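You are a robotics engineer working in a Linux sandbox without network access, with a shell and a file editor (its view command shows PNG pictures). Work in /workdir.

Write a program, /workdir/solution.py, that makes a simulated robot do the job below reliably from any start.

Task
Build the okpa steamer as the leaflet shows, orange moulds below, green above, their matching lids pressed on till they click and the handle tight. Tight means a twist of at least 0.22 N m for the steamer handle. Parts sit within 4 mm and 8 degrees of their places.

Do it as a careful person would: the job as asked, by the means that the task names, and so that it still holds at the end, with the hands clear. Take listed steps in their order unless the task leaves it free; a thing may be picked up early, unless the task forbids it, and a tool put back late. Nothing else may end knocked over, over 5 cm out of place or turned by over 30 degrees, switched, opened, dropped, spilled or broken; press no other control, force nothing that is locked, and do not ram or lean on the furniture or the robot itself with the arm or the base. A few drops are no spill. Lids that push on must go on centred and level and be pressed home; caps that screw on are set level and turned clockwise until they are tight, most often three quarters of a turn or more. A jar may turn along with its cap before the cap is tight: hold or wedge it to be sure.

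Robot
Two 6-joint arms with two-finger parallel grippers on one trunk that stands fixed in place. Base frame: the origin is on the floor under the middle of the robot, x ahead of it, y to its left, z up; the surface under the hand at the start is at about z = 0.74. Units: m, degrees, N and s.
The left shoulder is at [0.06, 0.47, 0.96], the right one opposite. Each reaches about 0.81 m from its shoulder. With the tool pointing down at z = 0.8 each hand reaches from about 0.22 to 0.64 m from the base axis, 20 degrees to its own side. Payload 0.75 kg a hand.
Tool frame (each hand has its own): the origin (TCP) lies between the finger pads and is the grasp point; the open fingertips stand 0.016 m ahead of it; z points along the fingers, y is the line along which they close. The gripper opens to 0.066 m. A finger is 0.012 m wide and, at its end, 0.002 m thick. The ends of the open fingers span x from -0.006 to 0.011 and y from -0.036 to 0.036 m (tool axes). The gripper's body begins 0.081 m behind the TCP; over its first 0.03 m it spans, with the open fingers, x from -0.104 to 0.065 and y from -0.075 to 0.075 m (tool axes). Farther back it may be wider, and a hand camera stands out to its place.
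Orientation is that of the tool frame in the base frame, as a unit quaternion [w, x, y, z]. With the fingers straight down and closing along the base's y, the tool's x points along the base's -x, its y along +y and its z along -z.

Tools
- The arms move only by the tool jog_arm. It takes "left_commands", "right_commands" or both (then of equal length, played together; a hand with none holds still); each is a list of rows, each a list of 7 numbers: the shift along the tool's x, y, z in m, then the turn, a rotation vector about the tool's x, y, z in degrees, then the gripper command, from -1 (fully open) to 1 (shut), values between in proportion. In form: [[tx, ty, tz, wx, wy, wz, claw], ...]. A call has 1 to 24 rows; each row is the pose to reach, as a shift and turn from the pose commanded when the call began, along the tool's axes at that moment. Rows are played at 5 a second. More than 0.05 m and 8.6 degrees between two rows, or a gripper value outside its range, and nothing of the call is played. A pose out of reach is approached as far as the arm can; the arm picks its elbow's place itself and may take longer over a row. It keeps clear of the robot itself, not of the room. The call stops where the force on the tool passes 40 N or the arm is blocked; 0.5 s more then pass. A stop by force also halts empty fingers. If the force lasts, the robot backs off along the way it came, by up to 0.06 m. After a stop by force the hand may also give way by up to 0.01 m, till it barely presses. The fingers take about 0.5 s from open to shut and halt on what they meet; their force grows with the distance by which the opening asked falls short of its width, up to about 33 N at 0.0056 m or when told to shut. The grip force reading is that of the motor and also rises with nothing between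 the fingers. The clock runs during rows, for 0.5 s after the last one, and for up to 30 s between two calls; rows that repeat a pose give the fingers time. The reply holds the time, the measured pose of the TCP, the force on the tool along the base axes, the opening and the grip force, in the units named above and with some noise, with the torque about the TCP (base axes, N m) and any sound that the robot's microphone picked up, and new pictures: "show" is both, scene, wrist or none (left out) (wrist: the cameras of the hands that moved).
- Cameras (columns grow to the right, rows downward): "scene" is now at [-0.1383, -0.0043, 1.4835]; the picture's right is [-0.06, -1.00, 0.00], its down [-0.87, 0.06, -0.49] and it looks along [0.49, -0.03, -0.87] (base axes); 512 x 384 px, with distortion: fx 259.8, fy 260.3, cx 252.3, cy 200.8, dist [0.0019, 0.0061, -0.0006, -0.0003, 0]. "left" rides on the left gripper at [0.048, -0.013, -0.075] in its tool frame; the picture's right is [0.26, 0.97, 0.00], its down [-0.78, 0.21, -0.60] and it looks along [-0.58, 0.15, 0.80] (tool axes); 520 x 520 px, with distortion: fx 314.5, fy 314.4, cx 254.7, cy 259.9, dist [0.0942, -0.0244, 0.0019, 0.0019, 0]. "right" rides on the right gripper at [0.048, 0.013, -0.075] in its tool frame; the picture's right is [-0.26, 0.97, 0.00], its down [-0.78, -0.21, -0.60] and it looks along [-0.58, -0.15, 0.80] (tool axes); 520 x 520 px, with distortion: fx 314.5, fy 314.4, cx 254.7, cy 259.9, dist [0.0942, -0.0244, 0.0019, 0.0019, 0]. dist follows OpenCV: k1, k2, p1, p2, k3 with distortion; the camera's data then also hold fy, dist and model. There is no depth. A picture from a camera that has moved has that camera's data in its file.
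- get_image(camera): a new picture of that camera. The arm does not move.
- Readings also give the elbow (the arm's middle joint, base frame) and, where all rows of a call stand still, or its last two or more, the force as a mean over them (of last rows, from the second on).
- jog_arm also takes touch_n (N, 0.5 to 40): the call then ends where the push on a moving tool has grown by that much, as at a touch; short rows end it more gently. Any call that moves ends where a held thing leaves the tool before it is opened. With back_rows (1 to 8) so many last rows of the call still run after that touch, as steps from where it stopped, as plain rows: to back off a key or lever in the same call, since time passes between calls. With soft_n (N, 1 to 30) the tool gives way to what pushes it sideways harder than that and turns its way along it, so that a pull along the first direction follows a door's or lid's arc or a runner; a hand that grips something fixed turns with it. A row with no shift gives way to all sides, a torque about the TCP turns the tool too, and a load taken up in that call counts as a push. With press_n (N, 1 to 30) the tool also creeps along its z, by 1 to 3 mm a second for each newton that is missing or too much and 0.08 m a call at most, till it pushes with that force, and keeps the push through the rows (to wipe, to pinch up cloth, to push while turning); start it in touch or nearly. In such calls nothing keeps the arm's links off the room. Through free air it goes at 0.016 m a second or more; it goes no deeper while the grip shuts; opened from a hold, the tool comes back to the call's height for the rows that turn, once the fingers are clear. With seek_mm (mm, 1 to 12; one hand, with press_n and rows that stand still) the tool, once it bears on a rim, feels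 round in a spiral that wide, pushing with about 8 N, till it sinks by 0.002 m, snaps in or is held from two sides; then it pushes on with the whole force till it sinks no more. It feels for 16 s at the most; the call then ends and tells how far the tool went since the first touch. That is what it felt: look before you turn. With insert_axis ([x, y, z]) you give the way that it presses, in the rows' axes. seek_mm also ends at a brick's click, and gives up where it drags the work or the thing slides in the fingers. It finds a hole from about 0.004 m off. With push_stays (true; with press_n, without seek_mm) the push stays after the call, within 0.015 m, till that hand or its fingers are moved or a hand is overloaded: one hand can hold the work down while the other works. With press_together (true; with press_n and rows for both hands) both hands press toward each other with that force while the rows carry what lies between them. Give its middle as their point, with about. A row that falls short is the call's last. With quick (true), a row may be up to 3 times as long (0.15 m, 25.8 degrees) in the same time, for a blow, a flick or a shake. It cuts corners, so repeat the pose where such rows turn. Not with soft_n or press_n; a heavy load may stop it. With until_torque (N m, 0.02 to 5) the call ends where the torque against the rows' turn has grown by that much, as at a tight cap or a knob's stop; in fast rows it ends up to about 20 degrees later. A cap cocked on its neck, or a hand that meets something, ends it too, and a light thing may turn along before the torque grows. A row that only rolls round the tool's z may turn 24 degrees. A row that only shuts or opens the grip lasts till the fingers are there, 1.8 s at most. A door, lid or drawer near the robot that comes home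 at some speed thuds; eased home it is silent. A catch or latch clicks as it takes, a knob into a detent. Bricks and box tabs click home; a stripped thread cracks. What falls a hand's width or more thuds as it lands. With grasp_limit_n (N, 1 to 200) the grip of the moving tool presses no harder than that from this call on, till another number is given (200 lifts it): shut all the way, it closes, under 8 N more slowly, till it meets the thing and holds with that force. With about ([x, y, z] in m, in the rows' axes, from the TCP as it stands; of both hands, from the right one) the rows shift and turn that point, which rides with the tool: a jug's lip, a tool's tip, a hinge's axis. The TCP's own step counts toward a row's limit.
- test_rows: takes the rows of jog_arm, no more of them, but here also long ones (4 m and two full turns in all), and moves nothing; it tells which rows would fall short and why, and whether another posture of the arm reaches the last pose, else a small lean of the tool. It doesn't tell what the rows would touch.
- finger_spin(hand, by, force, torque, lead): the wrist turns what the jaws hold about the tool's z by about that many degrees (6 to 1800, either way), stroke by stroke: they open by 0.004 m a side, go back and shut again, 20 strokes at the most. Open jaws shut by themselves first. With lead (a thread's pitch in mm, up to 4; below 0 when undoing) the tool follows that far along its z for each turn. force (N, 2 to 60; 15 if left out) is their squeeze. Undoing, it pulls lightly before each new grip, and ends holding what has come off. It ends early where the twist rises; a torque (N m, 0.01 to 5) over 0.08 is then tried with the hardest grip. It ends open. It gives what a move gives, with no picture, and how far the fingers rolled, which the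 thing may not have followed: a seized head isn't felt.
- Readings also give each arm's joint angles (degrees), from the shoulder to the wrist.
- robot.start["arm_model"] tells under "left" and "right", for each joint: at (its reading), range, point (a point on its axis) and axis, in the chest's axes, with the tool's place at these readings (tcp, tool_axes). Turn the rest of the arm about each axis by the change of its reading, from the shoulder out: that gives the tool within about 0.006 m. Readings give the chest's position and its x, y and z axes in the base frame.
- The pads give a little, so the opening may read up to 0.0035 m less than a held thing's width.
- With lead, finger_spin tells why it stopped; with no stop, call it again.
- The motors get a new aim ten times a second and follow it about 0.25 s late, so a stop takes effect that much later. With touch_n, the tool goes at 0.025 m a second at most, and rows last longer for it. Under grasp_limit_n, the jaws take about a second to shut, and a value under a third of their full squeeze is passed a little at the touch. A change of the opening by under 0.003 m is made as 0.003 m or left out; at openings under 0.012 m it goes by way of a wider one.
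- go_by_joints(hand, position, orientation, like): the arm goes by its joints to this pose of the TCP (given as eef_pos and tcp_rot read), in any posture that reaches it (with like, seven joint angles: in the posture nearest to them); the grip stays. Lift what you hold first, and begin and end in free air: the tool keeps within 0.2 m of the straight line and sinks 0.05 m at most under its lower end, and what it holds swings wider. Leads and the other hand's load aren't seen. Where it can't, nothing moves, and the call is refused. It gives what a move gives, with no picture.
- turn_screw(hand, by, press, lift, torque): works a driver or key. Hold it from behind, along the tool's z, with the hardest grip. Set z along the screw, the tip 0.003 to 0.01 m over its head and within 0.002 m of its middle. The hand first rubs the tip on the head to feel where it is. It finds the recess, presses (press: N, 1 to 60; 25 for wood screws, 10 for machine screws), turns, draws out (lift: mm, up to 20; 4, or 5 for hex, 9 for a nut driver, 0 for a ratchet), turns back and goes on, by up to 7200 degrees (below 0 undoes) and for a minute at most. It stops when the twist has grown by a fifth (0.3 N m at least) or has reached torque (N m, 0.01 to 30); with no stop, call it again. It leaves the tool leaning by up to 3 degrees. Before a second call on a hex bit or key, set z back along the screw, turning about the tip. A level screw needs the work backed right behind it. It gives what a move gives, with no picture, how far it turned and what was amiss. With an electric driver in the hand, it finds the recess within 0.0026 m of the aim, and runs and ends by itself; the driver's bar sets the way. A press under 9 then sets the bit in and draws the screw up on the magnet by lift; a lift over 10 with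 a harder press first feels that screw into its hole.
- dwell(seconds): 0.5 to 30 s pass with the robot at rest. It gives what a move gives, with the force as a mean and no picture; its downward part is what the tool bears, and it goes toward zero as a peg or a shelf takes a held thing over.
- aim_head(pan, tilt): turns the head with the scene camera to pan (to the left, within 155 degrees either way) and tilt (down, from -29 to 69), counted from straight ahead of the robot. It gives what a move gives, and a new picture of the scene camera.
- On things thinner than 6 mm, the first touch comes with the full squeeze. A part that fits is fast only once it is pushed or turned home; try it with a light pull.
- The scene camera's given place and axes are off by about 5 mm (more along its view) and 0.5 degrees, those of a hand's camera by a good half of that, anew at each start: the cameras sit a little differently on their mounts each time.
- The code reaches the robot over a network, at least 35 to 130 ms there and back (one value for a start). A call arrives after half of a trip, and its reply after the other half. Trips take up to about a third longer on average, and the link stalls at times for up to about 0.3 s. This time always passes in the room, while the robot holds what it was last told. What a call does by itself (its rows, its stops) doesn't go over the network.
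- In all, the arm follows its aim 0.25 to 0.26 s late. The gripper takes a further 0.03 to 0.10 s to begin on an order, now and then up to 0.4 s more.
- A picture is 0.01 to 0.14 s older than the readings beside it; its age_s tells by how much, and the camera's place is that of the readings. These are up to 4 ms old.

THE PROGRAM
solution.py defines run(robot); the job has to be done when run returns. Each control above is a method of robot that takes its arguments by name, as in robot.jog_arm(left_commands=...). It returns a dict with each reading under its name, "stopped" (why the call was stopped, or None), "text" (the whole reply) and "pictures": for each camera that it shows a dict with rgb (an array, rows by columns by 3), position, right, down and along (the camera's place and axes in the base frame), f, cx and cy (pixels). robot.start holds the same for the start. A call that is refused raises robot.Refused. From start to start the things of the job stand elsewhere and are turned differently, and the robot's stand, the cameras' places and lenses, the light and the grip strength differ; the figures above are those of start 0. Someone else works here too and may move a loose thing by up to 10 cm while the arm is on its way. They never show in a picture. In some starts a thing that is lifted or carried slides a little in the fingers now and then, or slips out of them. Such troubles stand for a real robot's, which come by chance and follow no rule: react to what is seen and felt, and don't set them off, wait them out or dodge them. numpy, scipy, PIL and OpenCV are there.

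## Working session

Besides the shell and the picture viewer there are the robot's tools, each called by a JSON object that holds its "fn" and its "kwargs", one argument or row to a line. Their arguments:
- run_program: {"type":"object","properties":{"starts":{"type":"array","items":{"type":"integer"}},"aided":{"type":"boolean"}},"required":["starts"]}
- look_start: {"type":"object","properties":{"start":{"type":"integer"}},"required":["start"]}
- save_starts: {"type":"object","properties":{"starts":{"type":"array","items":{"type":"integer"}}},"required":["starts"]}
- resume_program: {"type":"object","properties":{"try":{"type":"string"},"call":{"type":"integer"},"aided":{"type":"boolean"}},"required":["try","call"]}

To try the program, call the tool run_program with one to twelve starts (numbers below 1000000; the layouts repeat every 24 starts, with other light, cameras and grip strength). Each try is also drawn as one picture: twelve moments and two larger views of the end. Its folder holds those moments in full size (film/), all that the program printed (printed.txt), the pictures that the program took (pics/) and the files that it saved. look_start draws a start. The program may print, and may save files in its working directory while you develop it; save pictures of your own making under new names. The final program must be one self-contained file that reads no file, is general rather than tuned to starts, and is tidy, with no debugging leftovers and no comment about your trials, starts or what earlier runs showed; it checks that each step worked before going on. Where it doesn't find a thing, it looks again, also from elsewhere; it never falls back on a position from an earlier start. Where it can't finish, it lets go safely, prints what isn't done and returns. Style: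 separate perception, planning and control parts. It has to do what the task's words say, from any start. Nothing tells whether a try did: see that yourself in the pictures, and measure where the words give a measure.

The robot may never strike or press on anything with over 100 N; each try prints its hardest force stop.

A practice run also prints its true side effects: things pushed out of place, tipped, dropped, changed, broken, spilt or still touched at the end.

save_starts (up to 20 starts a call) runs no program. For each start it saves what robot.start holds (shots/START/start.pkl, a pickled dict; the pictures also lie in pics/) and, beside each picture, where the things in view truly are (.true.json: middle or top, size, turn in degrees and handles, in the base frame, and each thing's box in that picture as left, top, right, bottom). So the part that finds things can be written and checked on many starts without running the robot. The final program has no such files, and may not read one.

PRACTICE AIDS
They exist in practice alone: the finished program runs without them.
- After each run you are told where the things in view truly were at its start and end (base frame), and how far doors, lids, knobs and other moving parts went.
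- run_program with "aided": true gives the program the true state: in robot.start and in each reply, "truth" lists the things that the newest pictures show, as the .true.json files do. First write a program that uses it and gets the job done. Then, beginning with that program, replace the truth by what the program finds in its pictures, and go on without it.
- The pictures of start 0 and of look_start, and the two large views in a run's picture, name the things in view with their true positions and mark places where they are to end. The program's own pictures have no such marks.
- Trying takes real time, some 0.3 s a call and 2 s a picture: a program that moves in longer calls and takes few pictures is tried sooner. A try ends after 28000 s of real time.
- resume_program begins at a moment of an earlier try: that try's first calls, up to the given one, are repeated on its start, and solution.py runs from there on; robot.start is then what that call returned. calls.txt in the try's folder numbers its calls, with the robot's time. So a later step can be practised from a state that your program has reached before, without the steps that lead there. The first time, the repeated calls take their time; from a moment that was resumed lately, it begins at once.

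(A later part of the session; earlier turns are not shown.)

```bash
cd /workdir; cat src/80_job.py
```

```text
# ======================================================================================================
# The job
# ======================================================================================================

class Unfinished(Exception):
    """The job cannot be completed."""


class Job:
    """The leaflet's steps, each tried till it has been seen to work."""

    TRIES = 7

    def __init__(self, robot):
        self.hands = Hands(robot)
        self.world, self.arms = self.hands.world, self.hands.arms
        self.failures, self.seat = (Setback, robot.Refused), None

    def prepare(self):
        """Find the parts.  Gives the lower tier's seat."""
        for side, arm in self.arms.items():
            arm.swing(posture(side, *HOME))
        self.hands.find(lambda: all(part.known for part in self.world.parts))
        say('missing',[p.kind for p in self.world.parts if not p.known])
        mould = self.loose("orange mould")[0]
        if not self.world.foot.known:
            raise Unfinished("no foot can be found")
        self.world.foot.built = True
        return tier_seat(self.world.foot, plan_tier_yaw(self.world, mould))

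    def loose(self, kind):
        """The parts of a kind that are still to be built in.  If none is known, the table is searched."""
        def parts():
            return [part for part in self.world.loose() if part.kind == kind]

        if not self.hands.find(parts):
            raise Unfinished(f"no {kind} can be found")
        return parts()

    def carrier(self):
        return next((arm for arm in self.arms.values() if arm.part), None)

    def put_down(self, arm, seat=None, kept_free=None):
        """Put a held part on the table, where it lies well for going on to a seat."""
        bare = Tabletop(self.hands.scene()).bare
        world = self.world if kept_free is None else self.world.with_tier_at(kept_free)
        stop = plan_stop(world, arm.part, seat or handle_seat(world.foot), bare)
        if stop is None:
            raise Setback(f"there is no place to put the {arm.part.kind} down")
        say('stop',arm.part.kind,stop.T[:3,3],'tilt %.0f'%(tilt_of(stop.T)/DEG))
        Delivery(self.hands, arm, stop).carry_out()

    def relay(self, part, seat=None, kept_free=None):
        """Move a part to a better place on the table; or else the part that is in the way of that."""
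        if part.shape is TIER:
            spot, others = plan_clearing(self.world, part)
            for other in others:
                self.relay(other, kept_free=spot)
        cost, side = plan_reach(self.world, part)
        say('relay',part.kind,part.T[:3,3],side,round(cost,1))
        if np.isfinite(cost):
            self.hands.pick(self.arms[side], part)
            self.put_down(self.arms[side], seat, kept_free)
            return
        other = blocker(self.world, part)
        if other:
            self.relay(other)
        else:
            self.hands.find_again(part)
        raise Setback(f"the {part.kind} cannot be reached")

    def make_room(self):
        """Move the parts that would be out of reach behind the growing steamer."""
        for part in self.world.loose():
            if part.shape is not TIER and shut_in(self.world, part):
                self.relay(part)

    def fetch(self, kind, seats):
        """Get a part into a hand that can take it to one of the seats, if need be by way of the table."""
        part, seat, side, extra_cost = plan_next(self.world, self.loose(kind), seats)
        say('=====',kind,side,round(extra_cost,1))
        if extra_cost > RELAY_COST:
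            self.relay(part, seat)
            part, seat, side, extra_cost = plan_next(self.world, [part], seats)
            say('===== then',kind,side,round(extra_cost,1))
        self.hands.pick(self.arms[side], part, seat)
        return seat

    def place(self, kind, seats):
        """Put a part of a kind into one of the seats.  Gives that part."""
        if not self.carrier():
            self.seat = None
            self.seat = self.fetch(kind, seats)
        delivery = Delivery(self.hands, self.carrier(), self.seat)
        delivery.carry_out()
        self.seat = None
        return delivery.part

    def recover(self, trouble):
        for arm in self.arms.values():
            self.hands.back_off(arm)
        if isinstance(trouble, SteamerMoved):
            self.hands.find_steamer()
        seat = self.seat
        if isinstance(trouble, BadGrip) or not self.carrier():
            self.seat = None
        if self.carrier() and not self.seat:
            self.put_down(self.carrier(), seat)
        if isinstance(trouble, NoClick):
            self.hands.inspect(seat.bearer.bearer)

    def persist(self, step, *arguments):
        """Carry out a step; after each setback, put things in order and try again."""
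        trouble = None
        for _ in range(self.TRIES):
            try:
                if trouble:
                    self.recover(trouble)
                return step(*arguments)
            except self.failures as failure:
                say('SETBACK',repr(failure))
                trouble = failure
        raise Unfinished(trouble)

    def fill_further(self, tier, colour):
        """Add a mould to a tier, or else a lid, or else check it.  Tells whether the tier is finished."""
        holes = hole_seats(self.world, tier)
        mouths = [lid_seat(mould) for mould in self.world.moulds_in(tier) if not mould.lid]
        if not (holes or mouths):
            return self.hands.inspect(tier)
        self.place(colour + (" mould" if holes else " lid"), holes or mouths)
        return False

    def add_tier(self, seat, colour):
        """Thread a tier onto the post, and fill it with moulds and lids."""
        self.persist(self.make_room)
        tier = self.persist(self.place, "tier", [seat])
        if not any(self.persist(self.fill_further, tier, colour) for _ in range(12)):
            raise Unfinished(f"the {colour} moulds do not stay in their holes")
        return tier

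    def build(self):
        foot = self.world.foot
        lower = self.add_tier(self.persist(self.prepare), "orange")
        self.persist(self.place, "spacer", [spacer_seat(foot)])
        upper = self.add_tier(tier_seat(foot, like=lower), "green")
        self.persist(Alignment(self.hands, upper).carry_out)
        handle = self.persist(self.place, "handle", [handle_seat(foot)])
        self.persist(lambda: Tightening(self.hands, handle).carry_out())

    def clear_hands(self):
        """Put down what is held, and take both hands away from the work."""
        for arm in self.arms.values():
            self.hands.back_off(arm)
            if arm.part:
                self.put_down(arm)
        for arm in self.arms.values():
            self.hands.go_home(arm)


def run(robot):
    job = Job(robot)
    try:
        job.build()
        print("The steamer is built and its handle is tight.")
    except Unfinished as reason:
        left = [part.kind for part in job.world.parts if not part.built]
        print(f"Stopped because {reason}.  Not built in: {', '.join(left) or 'nothing'}.  The handle is not tight.")
    try:
        job.persist(job.clear_hands)
    except Unfinished as reason:
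        print(f"The hands could not be cleared: {reason}.")
```

```bash
cd /workdir; sed -n 895,925p runs/022_start215/calls.txt | cut -c1-220; ls runs/022_start215/film runs/022_start215/pics | tail -30; cat src/70_skills.py
```

```text
895 2066.9 s jog_arm
896 2068.4 s jog_arm
897 2070.1 s jog_arm
898 2071.5 s jog_arm
899 2072.9 s jog_arm
900 2074.4 s jog_arm
901 2075.6 s jog_arm
902 2076.8 s jog_arm
903 2077.7 s jog_arm
904 2084.6 s jog_arm
905 2085.8 s jog_arm
906 2086.8 s jog_arm
907 2088.5 s jog_arm
908 2090.2 s jog_arm
909 2091.7 s jog_arm
910 2093.1 s jog_arm
911 2094.6 s jog_arm
912 2096.2 s jog_arm
913 2097.6 s jog_arm
914 2099.2 s jog_arm
915 2100.6 s jog_arm
916 2101.8 s jog_arm
917 2102.8 s jog_arm
918 2103.6 s jog_arm
919 2110.6 s jog_arm
920 2111.9 s jog_arm
921 2113.1 s jog_arm
922 2114.8 s jog_arm
923 2116.2 s jog_arm
924 2117.7 s jog_arm
925 2119.3 s jog_arm
894_right.json
894_right.png
908_left.json
908_left.png
908_right.json
908_right.png
922_left.json
922_left.png
922_right.json
922_right.png
936_left.json
936_left.png
936_right.json
936_right.png
951_left.json
951_left.png
951_right.json
951_right.png
965_left.json
965_left.png
965_right.json
965_right.png
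980_left.json
980_left.png
980_right.json
980_right.png
994_left.json
994_left.png
994_right.json
994_right.png


# ---- Looking and fetching ----------------------------------------------------------------------------

# Poses of the left tool (x, y, z, yaw and lean in degrees); the right one's are their mirror images.
HOME = (0.30, 0.46, 1.02, -10, 10)
SURVEY = [(0.40, 0.55, 1.00, -15, -30), (0.55, 0.45, 1.00, -90, -30), (0.45, 0.35, 1.00, -60, -30),
          (0.45, 0.40, 1.00, 15, -30), (0.40, 0.15, 0.97, -15, -20), (0.40, 0.15, 0.97, -45, -20),
          (0.30, 0.15, 1.00, -90, -30)]
SURVEY_SHIFTS = [(0, 0, 0, 0, 0), (-0.03, 0.06, 0, 15, 0), (0.03, 0.02, 0.02, -15, 10)]


def posture(side, x, y, z, yaw, lean):
    sign = 1 if side == "left" else -1
    return backward(side, pose(leaning(sign * yaw * DEG, lean * DEG), (x, sign * y, z)))


class Hands:
    """What the two arms do together: keep out of each other's way, look about and pick parts up."""

    def __init__(self, robot):
        self.robot, self.world = robot, World()
        self.world.read(robot.start)
        self.arms = {side: Arm(robot, self.world, side) for side in SIDES}
        self.shifts = itertools.cycle(SURVEY_SHIFTS)
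        for side, mounting in self.world.mountings.items():
            mounting.camera, _ = measure_mount(side, robot.start)

    def partner(self, arm):
        return self.arms[arm.other.side]

    def nearest(self, point):
        return self.arms[min(SIDES, key=lambda side: norm(point - SHOULDER[side]))]

    def go_home(self, arm):
        home = posture(arm.side, *HOME)
        if np.abs(home - arm.q).max() > 3 * DEG:
            arm.travel(home)

    def move(self, arm, q, further=()):
        """Take an arm to a posture, once the other is out of the way of that and of further tool poses."""
        apart = Room(self.world, arm.side, FULL_OPENING, self.world.parts, floor=0, other_hand=[arm.other.now])
        ways = [arm.mounting.tool(step) for leg in arm.route(q)[1] for step in leg[::2]]
        if min(apart.clearance(T) for T in [*ways, arm.mounting.tool(q), *further]) < 0.012:
            self.go_home(self.partner(arm))
        arm.travel(q)

    def shots(self, arms):
        rows = {arm.side + "_commands": [[0, 0, 0, 0, 0, 0, arm.claw]] for arm in arms}
        reply = self.robot.jog_arm(**rows, show="wrist")
        pictures = dict(reply["pictures"])
        for arm in arms:
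            arm.take_in(reply)
        for arm in arms:
            arm.check_grip()
            if arm.side not in pictures:
                pictures.update(self.robot.get_image(camera=arm.side)["pictures"])
        return [Shot(self.world, arm.side, pictures[arm.side]) for arm in arms]

    def look(self, arms, parts):
        """Take new pictures.  Tells of each part that should show whether any of them shows it."""
        shown = {}
        for shot in self.shots(arms):
            for part, seen in self.world.observe(shot, list(dict.fromkeys(parts))).items():
                shown[part] = max(seen, shown.get(part, 0))
        say('  look',[a.side[0] for a in arms],[(p.kind,int(b)) for p,b in shown.items() if not b],len(shown))
        note('look',{p.index[0]:(p.kind,p.T) for p in self.world.known()},{s:(m.offsets,m.base,m.camera,m.frame) for s,m in self.world.mountings.items()},[p.index[0] for p in parts])
        note('state',dump_state(self))
        return shown

    def scene(self):
        for arm in self.arms.values():
            self.go_home(arm)
        return self.robot.aim_head(pan=0, tilt=52)["pictures"]["scene"]

    def views(self, arm, point, distance, turns, lean=15 * DEG):
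        """Pictures of a point from several sides."""
        shots = []
        for turn in np.array(turns) * DEG * (1 if arm.side == "left" else -1):
            q = viewpoint(arm.mounting, arm.room(), point, distance, bearing(arm.side, point) + turn, lean)
            shots += self.view_from(arm, q) if q is not None else []
        return shots

    def view_from(self, arm, q):
        self.move(arm, q)
        shot, = self.shots([arm])
        shot.shown = self.world.observe(shot, self.world.lying_about())
        return [shot]

    def watch(self, arm, working):
        """Post a hand where it sees the steamer, clear of these poses of the working hand."""
        point = self.world.foot.T[:3, 3] + 0.09 * UP
        q = viewpoint(arm.mounting, arm.room(working), point, 0.35, bearing(arm.side, point), 42 * DEG)
        if q is None:
            self.go_home(arm)
        elif np.abs(q - arm.q).max() > 4 * DEG:
            arm.travel(q)

    def survey(self):
        """Pictures of the whole table from both hands, each time from somewhat different places."""
        shots, shift = [], next(self.shifts)
        for arm in self.arms.values():
            for view in SURVEY:
                shots += self.view_from(arm, posture(arm.side, *np.add(view, shift)))
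            if self.world.foot.known:
                shots += self.views(arm, self.world.foot.T[:3, 3] + 0.04 * UP, 0.32, (-30, 30))
            self.go_home(arm)
        return shots

    def find(self, enough):
        """Search the table for the missing parts till enough of them are known.  Tells whether they are."""
        for _ in SURVEY_SHIFTS:
            if not enough():
                say('survey for',[p.kind for p in self.world.parts if not p.known])
                leads, shots = self.world.spot(self.scene()), self.survey()
                self.follow_up(leads[:2])
                self.follow_up(self.world.search(shots, KINDS)[:5])
        return enough()

    def follow_up(self, leads):
        for kind, point in leads:
            if self.world.missing(kind):
                self.world.search(self.close_views(point), [kind])
                say('lead',kind,point,len(self.world.missing(kind)))

    def close_views(self, point):
        return self.views(self.nearest(point), point, 0.28, (-35, 0, 35))

    def find_again(self, part):
        """Look from other sides at the place where a part was last, and search round it."""
        T, shots = part.T, self.close_views(np.minimum(part.middle, [1, 1, TABLE + 0.07]))
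        self.world.forget(part)
        self.world.try_out(part, T, shots)
        self.world.search(shots, [part.kind])
        say('find_again',part.kind,part.T[:3,3] if part.known else None,'was',T[:3,3])

    def view_steamer(self):
        point = self.world.foot.T[:3, 3] + 0.08 * UP
        return [shot for arm in self.arms.values() for shot in self.views(arm, point, 0.3, (25, -20), 35 * DEG)]

    def inspect(self, tier):
        """Look at the steamer from four sides.  Tells whether this tier's moulds are still in their holes."""
        shots, moulds = self.view_steamer(), self.world.moulds_in(tier)
        note('look',{p.index[0]:(p.kind,p.T) for p in self.world.known()},{s:(m.offsets,m.base,m.camera,m.frame) for s,m in self.world.mountings.items()},[p.index[0] for p in self.world.built()])
        note('state',dump_state(self))
        votes = {mould: [shot.shown[part] for shot in shots for part in (mould, mould.lid) if part in shot.shown]
                 for mould in moulds}
        say('inspect',[np.round(v,2).tolist() for v in votes.values()])
        lost = [mould for mould in moulds if sum(votes[mould]) <= 0.3 * len(votes[mould])]
        if lost and lost == moulds:
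            raise SteamerMoved
        for mould in lost:
            if mould.lid:
                self.world.forget(mould.lid)
            self.find_again(mould)
        return not lost

    def find_steamer(self):
        """Search for the steamer, which is not where it was."""
        point = self.world.foot.T[:3, 3] + 0.04 * UP
        for arm in sorted(self.arms.values(), key=lambda arm: arm.part is not None):
            if self.world.follow_steamer(self.views(arm, point, 0.38, (-25, 25))):
                return
        raise Setback("the steamer cannot be found")

    def approach(self, arm, part, seat):
        """Bring the open hand close to a part and look at it.  Gives the tool's pose for the grip."""
        arm.opening, vouched = HOLDS[part.shape].opening, False
        for _ in range(4):
            grip, before = plan_grip(self.world, arm.side, part, seat), part.T
            if grip is None:
                raise Setback(f"the {part.kind} cannot be gripped")
            target = part.T @ grip
            self.move(arm, arm.mounting.joints(backed(target, 0.06)), [target, raised(target, 0.05)])
            near = [other for other in self.world.lying_about() if norm(other.middle - part.middle) < 0.15]
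            self.world.loosen([part], spread(np.array([2, 2, 1]) * MM, 2 * DEG))
            if not (self.look([arm], near).get(part) or vouched or part.built):
                self.find_again(part)
                if not part.known or gap(part.shape, part.T, part.shape, before) > 0.02:
                    raise Setback(f"the {part.kind} is not where it was")
                vouched = True
                continue
            change = difference(spun_like(part.shape, part.T, before), before)
            say('approach',part.kind,arm.side,'lean %.0f roll %.0f'%(np.arccos(np.clip(-grip[2,2],-1,1))/DEG,grip[2,1]/DEG),'moved',mm(change))
            if norm(change[:3]) < 0.008 and norm(change[3:]) < 8 * DEG:
                if arm.mounting.joints(nudge(before, change[:3], change[3:]) @ grip) is not None:
                    return nudge(before, change[:3], change[3:]) @ grip
        raise Setback(f"the {part.kind} does not keep still")

    def grasp(self, arm, part, seat=None):
        target = self.approach(arm, part, seat)
        arm.line(backed(target, 0.012), rest=1)
        arm.line(target, 0.004, rest=1)
        arm.settle(target, 1.5 * MM, tries=2)
        say('pick err',mm(difference(arm.tool,target)))
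        arm.set_opening(0)
        say('width',arm.mounting.width)
        if not HOLDS[part.shape].fits(arm.mounting.width):
            raise Setback(f"the {part.kind} is not in the grip")

    def pick(self, arm, part, seat=None):
        self.grasp(arm, part, seat)
        self.world.take(part, arm.mounting, HOLDS[part.shape].height)
        g0=part.local  # dev
        arm.leave(raised(arm.tool, way_up(self.world, part)))
        shown = self.look([arm], [part])
        say('grip change',mm(difference(part.local,g0)),shown.get(part))

    def back_off(self, arm):
        """After a setback: take stock of what the hand holds, and get it into free air."""
        part = arm.part
        if part and not HOLDS[part.shape].fits(arm.mounting.width):
            self.world.let_go(part)
        if arm.part:
            arm.leave(raised(arm.tool, way_up(self.world, part)))
        elif arm.opening < FULL_OPENING or not arm.aim_known:
            arm.set_opening(max(arm.mounting.width + 0.014, 0.03))
            arm.withdraw()
        if part and not part.holder:
            self.find_again(part)


# ---- Putting in place --------------------------------------------------------------------------------

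class Delivery:
    """A held part on its way into a seat.  The other hand's camera watches."""

    DIPS = 10

    def __init__(self, hands, arm, seat):
        self.hands, self.world, self.arm, self.seat = hands, hands.world, arm, seat
        self.part, self.hold = arm.part, HOLDS[arm.part.shape]
        self.watcher = hands.partner(arm) if seat.bearer else None
        self.narrow = seat.bearer and self.part.shape is not LID
        self.spin, arm.clicked = 0, False

    def tool_at(self, height, aside=(0, 0)):
        return nudge(self.seat.T, np.r_[aside, height]) @ pose(rot_z(self.spin)) @ inverse(self.part.local)

    def miss(self):
        return difference(spun_like(self.part.shape, self.part.T, self.seat.T), self.seat.T)

    def look(self):
        """Tells whether the part shows."""
        steamer = self.world.built()
        shown = self.hands.look([arm for arm in (self.watcher, self.arm) if arm], steamer + [self.part])
        if self.watcher and not any(shown.get(part) for part in steamer):
            raise SteamerMoved
        return shown.get(self.part, False)

    def approach(self):
        """Come over the seat, higher than the post till the steamer has been seen."""
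        cost, self.spin = plan_spin(self.world, self.part, self.seat)
        if np.isinf(cost):
            raise BadGrip(f"the {self.part.kind} cannot be brought to its seat")
        joints, low = self.arm.mounting.joints, self.seat.entry + 0.015
        if self.watcher:
            high = max(low, TABLE + FOOT.height + 0.015 - self.seat.T[2, 3])
            self.hands.move(self.arm, next((q for q in (joints(self.tool_at(h)) for h in (high, low))
                                            if q is not None), None))
            self.hands.watch(self.watcher, [self.tool_at(height) for height in (0, 0.06, 0.12, 0.18)]
                             + [backed(self.tool_at(0), 0.07)])
            self.look()
            say('hover',mm(self.miss()))
        if norm(self.miss()[:3] - UP * low) > 0.01:
            self.hands.move(self.arm, joints(self.tool_at(low)))

    def line_up(self):
        """Bring the part just over its entry, till the pictures agree that it is there."""
        for _ in range(4):
            self.arm.settle(self.tool_at(self.seat.entry + 0.004), self.seat.play, 2 * MM, self.part.local[:3, 3])
            a=mm(self.miss())  # dev
            self.look()
            say('entry',a,mm(self.miss()))
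            if norm(self.miss()[:2]) < 1.2 * self.seat.play:
                return

    def dip(self, aside):
        """Go a little way past the entry.  Tells whether the part went in."""
        self.arm.line(self.tool_at(self.seat.entry - 0.002, aside), 0.002)
        a=mm(self.miss())  # dev
        self.arm.push(3)
        say('dip',np.round(np.array(aside)/MM,1),a[:3],mm(self.miss())[:3])
        return self.miss()[2] < self.seat.entry - 0.0035

    def feel_in(self):
        """Try the spots round the expected one, always the likeliest, till the part goes in."""
        spots = np.array(list(itertools.product(np.arange(-12, 13) * 0.8 * self.seat.play, repeat=2)))

        def near(spot):
            return np.exp(-(np.linalg.norm(spots - spot, axis=-1) / (2.2 * self.seat.play)) ** 2)

        chance, aside = np.exp(-0.5 * (spots ** 2).sum(axis=1) / (3 * self.seat.play) ** 2), np.zeros(2)
        for _ in range(self.DIPS):
            if self.dip(aside):
                return True
            chance *= 1 - 0.7 * near(self.miss()[:2])
            aside = spots[(near(spots[:, None]) @ chance).argmax()]
            self.arm.line(self.tool_at(self.seat.entry + 0.006, aside), 0.004)
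            self.arm.settle(self.tool_at(self.seat.entry + 0.003, aside), 2 * self.seat.play, 2 * MM,
                            self.part.local[:3, 3], tries=2)
        return False

    def enter(self):
        self.approach()
        for _ in range(3):
            self.line_up()
            if not self.narrow or self.feel_in():
                return
        raise BadGrip(f"the {self.part.kind} does not go into its seat")

    def lower(self):
        self.arm.line(self.tool_at(0), 0.005 if self.seat.entry > 0.025 else 0.002, rest=1)
        say('down',mm(self.miss()))

    def press(self):
        """Push the part home; a lid till it clicks."""
        for force in self.seat.pushes:
            if not self.arm.clicked:
                self.arm.push(force)
                say('pushed',force,mm(self.miss()),self.arm.reply[self.arm.side+'_ft_force'],self.arm.mounting.width,extra(self.arm.reply))
        clicks = self.part.shape is LID and self.seat.bearer
        if clicks and self.miss()[2] < 0:
            self.rock()
        self.arm.relax()
        if clicks and not self.arm.clicked:
            raise NoClick(f"the {self.part.kind} does not click")

    def rock(self):
        """A tier tips outward under the push.  Tip the lid the same way, and round, till it clicks."""
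        start, middle = self.arm.tool, pose(p=self.part.middle)
        outward = unit((self.part.middle - self.world.foot.middle) * [1, 1, 0])
        for force, side in itertools.product((21, 27), (0, 1, -1)):
            if not self.arm.clicked:
                tip = pose(rot(2.5 * DEG * (np.cross(UP, outward) + side * outward)))
                self.arm.line(middle @ tip @ inverse(middle) @ start, 0.003, rest=1, press=force)
                say('rocked',force,side,mm(self.miss()),self.arm.reply[self.arm.side+'_ft_force'],extra(self.arm.reply))

    def release(self):
        self.arm.set_opening(self.hold.release)
        self.world.let_go(self.part)
        self.world.loosen([self.part], spread(1.5 * MM, 2 * DEG))
        if self.seat.bearer:
            self.world.unsettle()
        else:
            self.part.local = dropped(self.part.shape, self.part.T)
            self.world.loosen([self.part], spread(3 * MM, 4 * DEG))
        self.arm.withdraw()

    def seated(self):
        miss = self.miss()
        return norm(miss[:2]) < 6 * MM and abs(miss[2]) < 3.5 * MM and norm(miss[3:5]) < 6 * DEG

    def carry_out(self):
        self.enter()
        self.lower()
        self.press()
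        self.release()
        shown = self.look()
        say('released',mm(self.miss()),shown)
        if self.seat.bearer:
            if not (self.arm.clicked or self.seated()):
                raise Setback(f"the {self.part.kind} does not sit right")
            self.world.build_in(self.part, self.seat.bearer, self.seat.T, 0.6 * self.seat.play)


# ---- Bringing the tiers into line --------------------------------------------------------------------

class Alignment:
    """Pressing the lids on turns the upper tier a little.  A hand turns it back by the knob of a lid."""

    CLOSE_ENOUGH = 1.3 * DEG
    PLAY = 1.9 * DEG  # how far a mould slides in its hole before the tier follows

    def __init__(self, hands, tier):
        self.hands, self.world, self.tier = hands, hands.world, tier

    def turn(self):
        lids = [mould.lid for mould in self.world.moulds_in(self.tier)]
        (_, side), lid = min(((plan_reach(self.world, lid), lid) for lid in lids), key=lambda option: option[0])
        arm, post = self.hands.arms[side], self.world.foot.middle
        self.hands.grasp(arm, lid)
        twist, start, radius = self.world.twist(lids), arm.tool, (lid.middle - post) * [1, 1, 0]
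        back = np.clip(self.world.twist([lid]), -15 * DEG, 15 * DEG)
        for angle in (back + np.sign(twist) * self.PLAY, back):
            arm.settle(nudge(start, rot_z(-angle) @ unit(radius) * HOLE_CIRCLE - radius), 0.6 * MM)
            say('turned',twist/DEG,back/DEG,angle/DEG,mm(difference(arm.tool,nudge(start, rot_z(-angle) @ unit(radius) * HOLE_CIRCLE - radius))))
        arm.set_opening(HOLDS[LID].release)
        arm.withdraw()
        about = pose(p=post)
        for part in self.world.with_load(self.tier):
            part.local = about @ pose(rot_z(-np.clip(twist, -15 * DEG, 15 * DEG))) @ inverse(about) @ part.local
        self.world.loosen(self.world.with_load(self.tier), spread(0, UP * 1.5 * DEG))
        self.world.loosen([lid.bearer, lid], spread(MM, 0))
        self.world.unsettle()

    def twist(self):
        return abs(self.world.twist(self.world.with_load(self.tier)[1:]))

    def carry_out(self):
        say('twist',self.twist()/DEG)
        for _ in range(3):
            if self.twist() > self.CLOSE_ENOUGH:
                self.turn()
                self.hands.view_steamer()
                say('twist',self.twist()/DEG)
        if self.twist() > 2.5 * self.CLOSE_ENOUGH:
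            raise Setback("the upper tier does not come into line with the lower")


# ---- Screwing the handle down ------------------------------------------------------------------------

class Tightening:
    """A hand turns the handle clockwise, stroke by stroke, till it feels it tight."""

    TIGHT = 0.31  # N m: what the task asks for, and a margin for the error of the reading
    MOST_TURNS = 10

    def __init__(self, hands, handle):
        self.hands, self.world, self.handle, self.hold = hands, hands.world, handle, HOLDS[HANDLE]
        cost, self.lean, first, last, side = min((*plan_stroke(self.world, side, handle), side) for side in SIDES)
        say('stroke',side,self.lean/DEG,(first-last)/DEG)
        if np.isinf(cost):
            raise Setback("the handle cannot be reached")
        self.arm, self.watcher = hands.arms[side], hands.arms[opposite(side)]
        self.spins = np.linspace(first, last, int((first - last) / (13 * DEG)) + 2)

    def tool_at(self, spin):
        return pose(p=self.handle.T[:3, 3]) @ self.hold.tool(spin, self.lean)

    def turn(self, start, end, press=0):
        spins = np.linspace(start, end, int(abs(end - start) / (4 * DEG)) + 2)[1:]
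        path = [self.arm.mounting.joints(self.tool_at(spin)) for spin in spins]
        if any(q is None for q in path):
            raise Setback("the hand cannot turn round the handle")
        self.arm.follow([path], press=press)

    def stroke(self, press):
        """Turn in steps, and give after each the torque that is read against the turn."""
        for start, end in zip(self.spins, self.spins[1:]):
            self.turn(start, end, press)
            yield self.arm.reply[self.arm.side + "_ft_torque"][2]

    def look(self):
        self.world.loosen(self.world.with_load(self.world.foot), spread(np.array([2, 2, 0]) * MM, UP * DEG))
        self.world.loosen([self.handle], spread(np.array([0.3, 0.3, 0.5]) * MM, 0.5 * DEG))
        if not self.hands.look([self.watcher, self.arm], self.world.built()).get(self.handle):
            raise SteamerMoved

    def reach(self):
        """Put the open jaws round the knob."""
        tools = [self.tool_at(spin) for spin in self.spins[::2]]
        self.arm.opening = self.hold.opening
        self.hands.move(self.arm, self.arm.mounting.joints(backed(tools[0], 0.06)), tools)
        self.hands.watch(self.watcher, tools)
        self.look()
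        self.arm.line(self.tool_at(self.spins[0]), 0.004, rest=1)

    def work(self, friction, press):
        """One stroke with the knob in the grip.  Gives the twists that it met, each a mean of two readings."""
        self.arm.settle(self.tool_at(self.spins[0]), 1.2 * MM, tries=2)
        self.arm.set_opening(0)
        if not self.hold.fits(self.arm.mounting.width):
            raise Setback("the handle is not in the grip")
        twists, before = [], 0
        for spin, reading, idle in zip(self.spins[1:], self.stroke(press), friction):
            twists.append((before + reading - idle) / 2)
            before = reading - idle
            if twists[-1] > self.TIGHT:
                break
        self.arm.relax()
        self.arm.set_opening(self.hold.opening)
        self.look()
        self.turn(spin, self.spins[0])
        return twists

    def gap(self):
        return self.handle.T[2, 3] - max(part.T[2, 3] for part in self.world.built() if part.shape is TIER) \
            - TIER.height

    def carry_out(self):
        """An empty stroke shows the arm's own friction.  A steamer that turns along is pressed down harder."""
        self.reach()
        friction, press = list(self.stroke(0)), 3
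        say('friction',friction)
        self.turn(self.spins[-1], self.spins[0])
        for _ in range(int(self.MOST_TURNS * 2 * np.pi / (self.spins[0] - self.spins[-1]))):
            twists = self.work(friction, press)
            say('twists',np.round(np.array(twists)*100).astype(int),'gap %.1f'%(self.gap()/MM),press)
            if twists[-1] > self.TIGHT:
                self.arm.withdraw()
                if self.gap() > 0.003:
                    raise Setback("the handle is stuck above the tier")
                return
            if np.median(twists) > 0.12:
                press = min(press + 5, 18)
        raise Unfinished("the handle does not get tight")
```

```bash
cd /workdir; cat sh.py; cat t21.py; cat lib.py | head -80; ls runs/022_start215/film
```

```text
from lib import *
a=sys.argv
show(a[1],[int(x) for x in a[2].split(',')],cols=int(a[3]) if len(a)>3 else 4,scale=float(a[4]) if len(a)>4 else .75)
log,notes=loadrun(a[1])
for n in notes:
    if n[1]=='fit' and str(n[0]) in a[2].split(','): print(n[0],n[2][0],n[4],'held'*n[5],'q %.2f sh %.2f'%(n[6],n[7]),np.round(np.r_[n[8][:3]/MM,n[8][3:]/DEG],1),'chi %.0f'%n[9])
# true movements of things between pictures (aided logs): t21.py run [from to]
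from lib import *
log,notes=loadrun(sys.argv[1]);a,b=(int(sys.argv[2]),int(sys.argv[3])) if len(sys.argv)>2 else (0,9999)
seen=[]
for i,(n,k,r) in enumerate(log):
    if not isinstance(r,dict) or not r.get('pictures'): continue
    for t in r.get('truth') or []:
        c=np.array(t['centre'])
        if not any(nm==t['name'] and norm(c-p)<.004 and abs(tl-t['tilt'])<4 for nm,p,tl in seen):
            seen.append((t['name'],c,t['tilt']))
            if a<=i<=b and i>47: print(i,t['name'],t['centre'],'tilt',t['tilt'])
"""dev: load src/*.py as one namespace"""
import glob,pickle,json,time,sys
for _f in sorted(glob.glob('/workdir/src/[0-9]*.py')): exec(compile(open(_f).read(),_f,'exec'))
from dev import sheet,loadpic
def note(*a): pass
def say(*a): pass
np.set_printoptions(precision=2,suppress=True,linewidth=220)
def draw(view,items,im=None,k=1,gamma=.7,mask=True):
    if im is None:
        im=(255*np.clip(view.rgb/255.,0,1)**gamma).astype(np.uint8)
        if mask: im[view.free==0]=im[view.free==0]*[.8,.8,1]+[0,0,0]
        if mask: im[cv2.morphologyEx(view.free,cv2.MORPH_GRADIENT,np.ones((2,2)))>0]=(0,200,255)
        im=cv2.resize(im,None,fx=k,fy=k,interpolation=cv2.INTER_CUBIC)
    for shape,T,*col in items:
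        X,u,n,o,_=view.outline(shape,T,(),4/k+1)
        for v in (u+.5)*k-.5: cv2.circle(im,(int(v[0]*16),int(v[1]*16)),14,col[0] if col else (255,0,255),-1,cv2.LINE_AA,4)
    return im
KN={'steamer foot':'foot','steamer tier':'tier','spacer tube':'spacer'}
def truth_parts(T):
    out=[]
    for t in T:
        k=KN.get(t['name'],t['name'])
        if k in KINDS: out.append((k,pose(rot_z((t['yaw']+90)*DEG),np.array(t['centre'])-KINDS[k][0].middle),t['tilt']))
    return out
def given_camera(p):
    U,_,V=np.linalg.svd(np.c_[p['right'],p['down'],p['along']]);return pose(U@V,p['position'])
import os
def loadrun(d):
    d=glob.glob(f'/workdir/runs/{d}*')[0] if not os.path.isdir(d) else d
    log,notes=pickle.load(open(d+'/log.pkl','rb'))
    files={c:sorted(glob.glob(f'{d}/pics/*_{c}.png'),key=lambda f:int(os.path.basename(f).split('_')[0])) for c in('left','right','scene')}
    for name,kw,r in log:
        if isinstance(r,dict):
            for c,p in (r.get('pictures') or {}).items():
                p['file']=files[c].pop(0) if files[c] else None
    if any(files.values()): print('loadrun: left over',{c:len(f) for c,f in files.items()})
    return log,notes
def full(r):
    for p in (r.get('pictures') or {}).values():
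        if 'rgb' not in p: p['rgb']=cv2.imread(p['file'])[:,:,::-1].copy()
    return r
class Fake:
    """kinematic stand-in: old pictures, perfect joints"""
    class Refused(Exception): pass
    def __init__(s,start,scene):
        s.start=start;s.scene=scene;s.T={h:forward(h,read_joints(h,start))[0] for h in SIDES};s.n=0;s.q={h:read_joints(h,start) for h in SIDES}
    def play(s,h,T):
        c=backward(h,T);sag,band=Servo(h).slack(s.q[h]);s.q[h]=np.clip(s.q[h],c+sag-band,c+sag+band)
    def rep(s,pics={}):
        r=dict(s.start);r['pictures']=pics
        for h in SIDES:
            s.play(h,s.T[h]);q=s.q[h];T=forward(h,q)[0];x,y,z,w=Rotation.from_matrix(T[:3,:3]).as_quat()
            r[h+'_eef_pos']=T[:3,3];r[h+'_tcp_rot']=[w,x,y,z];q=q/DEG*([-1,1,1,-1,1,-1] if h=='left' else 1);r[h+'_joint angles']=np.insert(q,2,0)
        return r
    def go_by_joints(s,hand,position,orientation,like=None):
        w,x,y,z=orientation;s.T[hand]=pose(Rotation.from_quat([x,y,z,w]).as_matrix(),position);return s.rep()
    def aim_head(s,**k): return s.rep({'scene':s.scene})
    def jog_arm(s,show='none',**k):
        for h in SIDES:
            if h+'_commands' in k:
                for r in np.array(k[h+'_commands']): s.play(h,s.T[h]@pose(rot(r[3:6]*DEG),r[:3]))
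                r=np.array(k[h+'_commands'][-1]);s.T[h]=s.T[h]@pose(rot(r[3:6]*DEG),r[:3]);s.n+=len(k[h+'_commands'])
        return s.rep(s.start['pictures'] if show!='none' else {})
def all_truth(log):
    for name,kw,r in log:
        if isinstance(r,dict) and r.get('truth') and name=='aim_head': return truth_parts(r['truth'])
def commands(log):
    """per call: commanded pose of each arm (dead reckoning)"""
    C={s:None for s in SIDES};out=[]
    for n,k,r in log:
        if isinstance(r,dict):
            if n=='go_by_joints':
                w,x,y,z=k['orientation'];C[k['hand']]=pose(Rotation.from_quat([x,y,z,w]).as_matrix(),k['position'])
            if n=='jog_arm':
                for s in SIDES:
                    if s+'_commands' in k and C[s] is not None:
                        row=np.array(k[s+'_commands'][-1]);C[s]=C[s]@pose(rot(row[3:6]*DEG),row[:3])
                        if r['stopped']: C[s]=None
        out.append(dict(C))
    return out
00_0s.png
01_54s.png
02_105s.png
03_221s.png
04_344s.png
05_539s.png
06_750s.png
07_982s.png
08_1208s.png
09_1487s.png
10_1835s.png
11_2180s.png
```

```bash
cd /workdir; export OMP_NUM_THREADS=1 OPENBLAS_NUM_THREADS=1; python sh.py 022_start215 889,903,918 2 1
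```

```text
889 r tier  q 0.92 sh 0.35 [-1.1  0.4 -0.   0.1 -0.1 -1.3] chi 1
889 r tier  q 0.74 sh 0.47 [-0.1  0.   0.2 -0.   0.2 -0.4] chi 0
889 r orange mould  q 0.67 sh 0.38 [-2.1 -3.5  2.9  0.3 -0.1 -0. ] chi 1
889 r orange mould  q 0.65 sh 0.48 [-1.9 -0.7  1.  -0.6  1.1 -0. ] chi 2
889 r orange lid  q 0.65 sh 0.78 [ 0.5  0.9 -0.2  0.6 -0.4 -0. ] chi 0
889 r orange lid  q 0.63 sh 0.32 [ 0.6 -0.   2.3  0.7 -4.5 -0. ] chi 1
889 r green mould  q 0.77 sh 0.41 [ 1.4  1.2 -1.3 -0.7 -0.6 -0. ] chi 1
889 r green mould  q 0.67 sh 0.52 [-0.3 -1.4  0.4  0.1 -0.5 -0. ] chi 1
889 r green lid  q 0.75 sh 0.69 [ 1.2  1.9 -0.5  0.4 -0.2 -0. ] chi 1
889 r green lid  q 0.81 sh 0.62 [ 1.4  2.3 -0.9  0.3 -0.1 -0. ] chi 0
889 r green lid  q 0.81 sh 0.88 [ 1.7  0.6 -1.  -0.3 -0.3 -0. ] chi 1
889 r handle  q 0.86 sh 0.74 [-2.6 -2.  -0.   0.   0.5  0. ] chi 2
889 l green mould  q 0.68 sh 0.20 [ 0.6  2.4  2.5  0.9 -0.1  0. ] chi 5
889 l green lid  q 0.83 sh 0.69 [-0.3 -0.4 -0.4 -0.1 -0.1  0. ] chi 1
889 l green lid  q 0.78 sh 0.42 [-0.2 -0.6 -0.1 -0.   0.1  0. ] chi 0
889 l handle  q 0.72 sh 1.00 [ 0.2 -0.1 -0.4 -0.2 -0.4 -0. ] chi 1
903 r tier  q 0.94 sh 0.35 [-0.1  0.6 -0.2  0.1 -0.2 -0.8] chi 1
903 r tier  q 0.75 sh 0.47 [ 0.1 -0.  -0.2  0.4  0.1  0.1] chi 1
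903 r orange mould  q 0.68 sh 0.38 [-1.3 -2.6  2.1  0.2 -0.7 -0. ] chi 1
903 r orange mould  q 0.62 sh 0.48 [ 2.5  1.2 -1.6 -0.1 -2.5  0.1] chi 3
903 r orange lid  q 0.66 sh 0.77 [ 0.5  1.1 -0.1  1.  -0.4 -0. ] chi 1
903 r orange lid  q 0.65 sh 0.32 [ 0.1 -0.7  2.8  0.2 -4.3 -0. ] chi 1
903 r green mould  q 0.76 sh 0.42 [ 1.2  0.7 -1.2 -1.2 -0.5 -0. ] chi 1
903 r green mould  q 0.68 sh 0.52 [ 0.4 -0.9 -0.3  0.  -0.1 -0. ] chi 1
903 r green lid  q 0.73 sh 0.69 [ 1.8  2.5 -0.7  0.5 -0.1 -0. ] chi 1
903 r green lid  q 0.82 sh 0.61 [ 1.5  2.6 -1.   0.2 -0.1 -0. ] chi 0
903 r green lid  q 0.80 sh 0.88 [ 1.6  0.6 -1.  -0.3 -0.4 -0. ] chi 1
903 r handle  q 0.86 sh 0.73 [-2.  -1.4 -0.   0.1  0.5  0. ] chi 1
903 l tier  q 0.86 sh 0.21 [ 0.1 -0.5 -1.4 -0.4  0.1  2. ] chi 2
903 l green mould  q 0.70 sh 0.22 [ 0.8  3.3  2.1  1.2 -0.   0. ] chi 7
903 l green lid  q 0.79 sh 0.73 [-0.1  0.  -0.4  0.1 -0.1 -0. ] chi 0
903 l green lid  q 0.77 sh 0.45 [-0.1 -0.3 -0.1 -0.1 -0.4 -0. ] chi 0
903 l handle  q 0.72 sh 1.00 [ 0.3  0.3 -0.3 -0.2 -0.4 -0. ] chi 1
918 r tier  q 0.86 sh 0.35 [-1.2  0.5 -0.  -0.  -0.1  0.3] chi 0
918 r tier  q 0.77 sh 0.47 [-0.7 -0.   0.2  0.1 -0.  -1.2] chi 2
918 r orange mould  q 0.66 sh 0.47 [-1.1  0.4 -0.3  0.5  1.2 -0.1] chi 1
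918 r orange lid  q 0.66 sh 0.77 [-0.2  0.6 -1.1  1.1 -0.8 -0. ] chi 2
918 r green mould  q 0.65 sh 0.42 [-0.8 -2.5  1.3 -0.4 -0.4 -0. ] chi 1
918 r green mould  q 0.65 sh 0.52 [-0.8 -1.   0.2 -0.2  0.6  0. ] chi 1
918 r green lid  q 0.74 sh 0.68 [ 1.4  1.4 -0.5  0.4  0.  -0. ] chi 0
918 r green lid  q 0.83 sh 0.58 [ 2.   2.1 -1.1  0.3 -0.  -0. ] chi 1
918 r green lid  q 0.80 sh 0.88 [ 1.2  0.8 -0.8 -0.2 -0.3 -0. ] chi 1
918 r handle  q 0.87 sh 0.74 [-0.9  0.5 -0.3  0.4  0.6  0. ] chi 1
918 l tier  q 0.79 sh 0.21 [ 0.2 -0.5 -0.9 -0.4  0.   2.4] chi 1
918 l green mould  q 0.71 sh 0.22 [0.5 2.5 2.1 1.  0.1 0. ] chi 4
918 l green lid  q 0.82 sh 0.75 [-0.3 -0.9 -0.3 -0.  -0.1  0. ] chi 2
918 l green lid  q 0.78 sh 0.45 [-0.  -0.4 -0.1 -0.1 -0.3 -0. ] chi 0
918 l handle  q 0.68 sh 1.00 [ 0.4  0.4 -0.5 -0.3 -0.3 -0. ] chi 1
```

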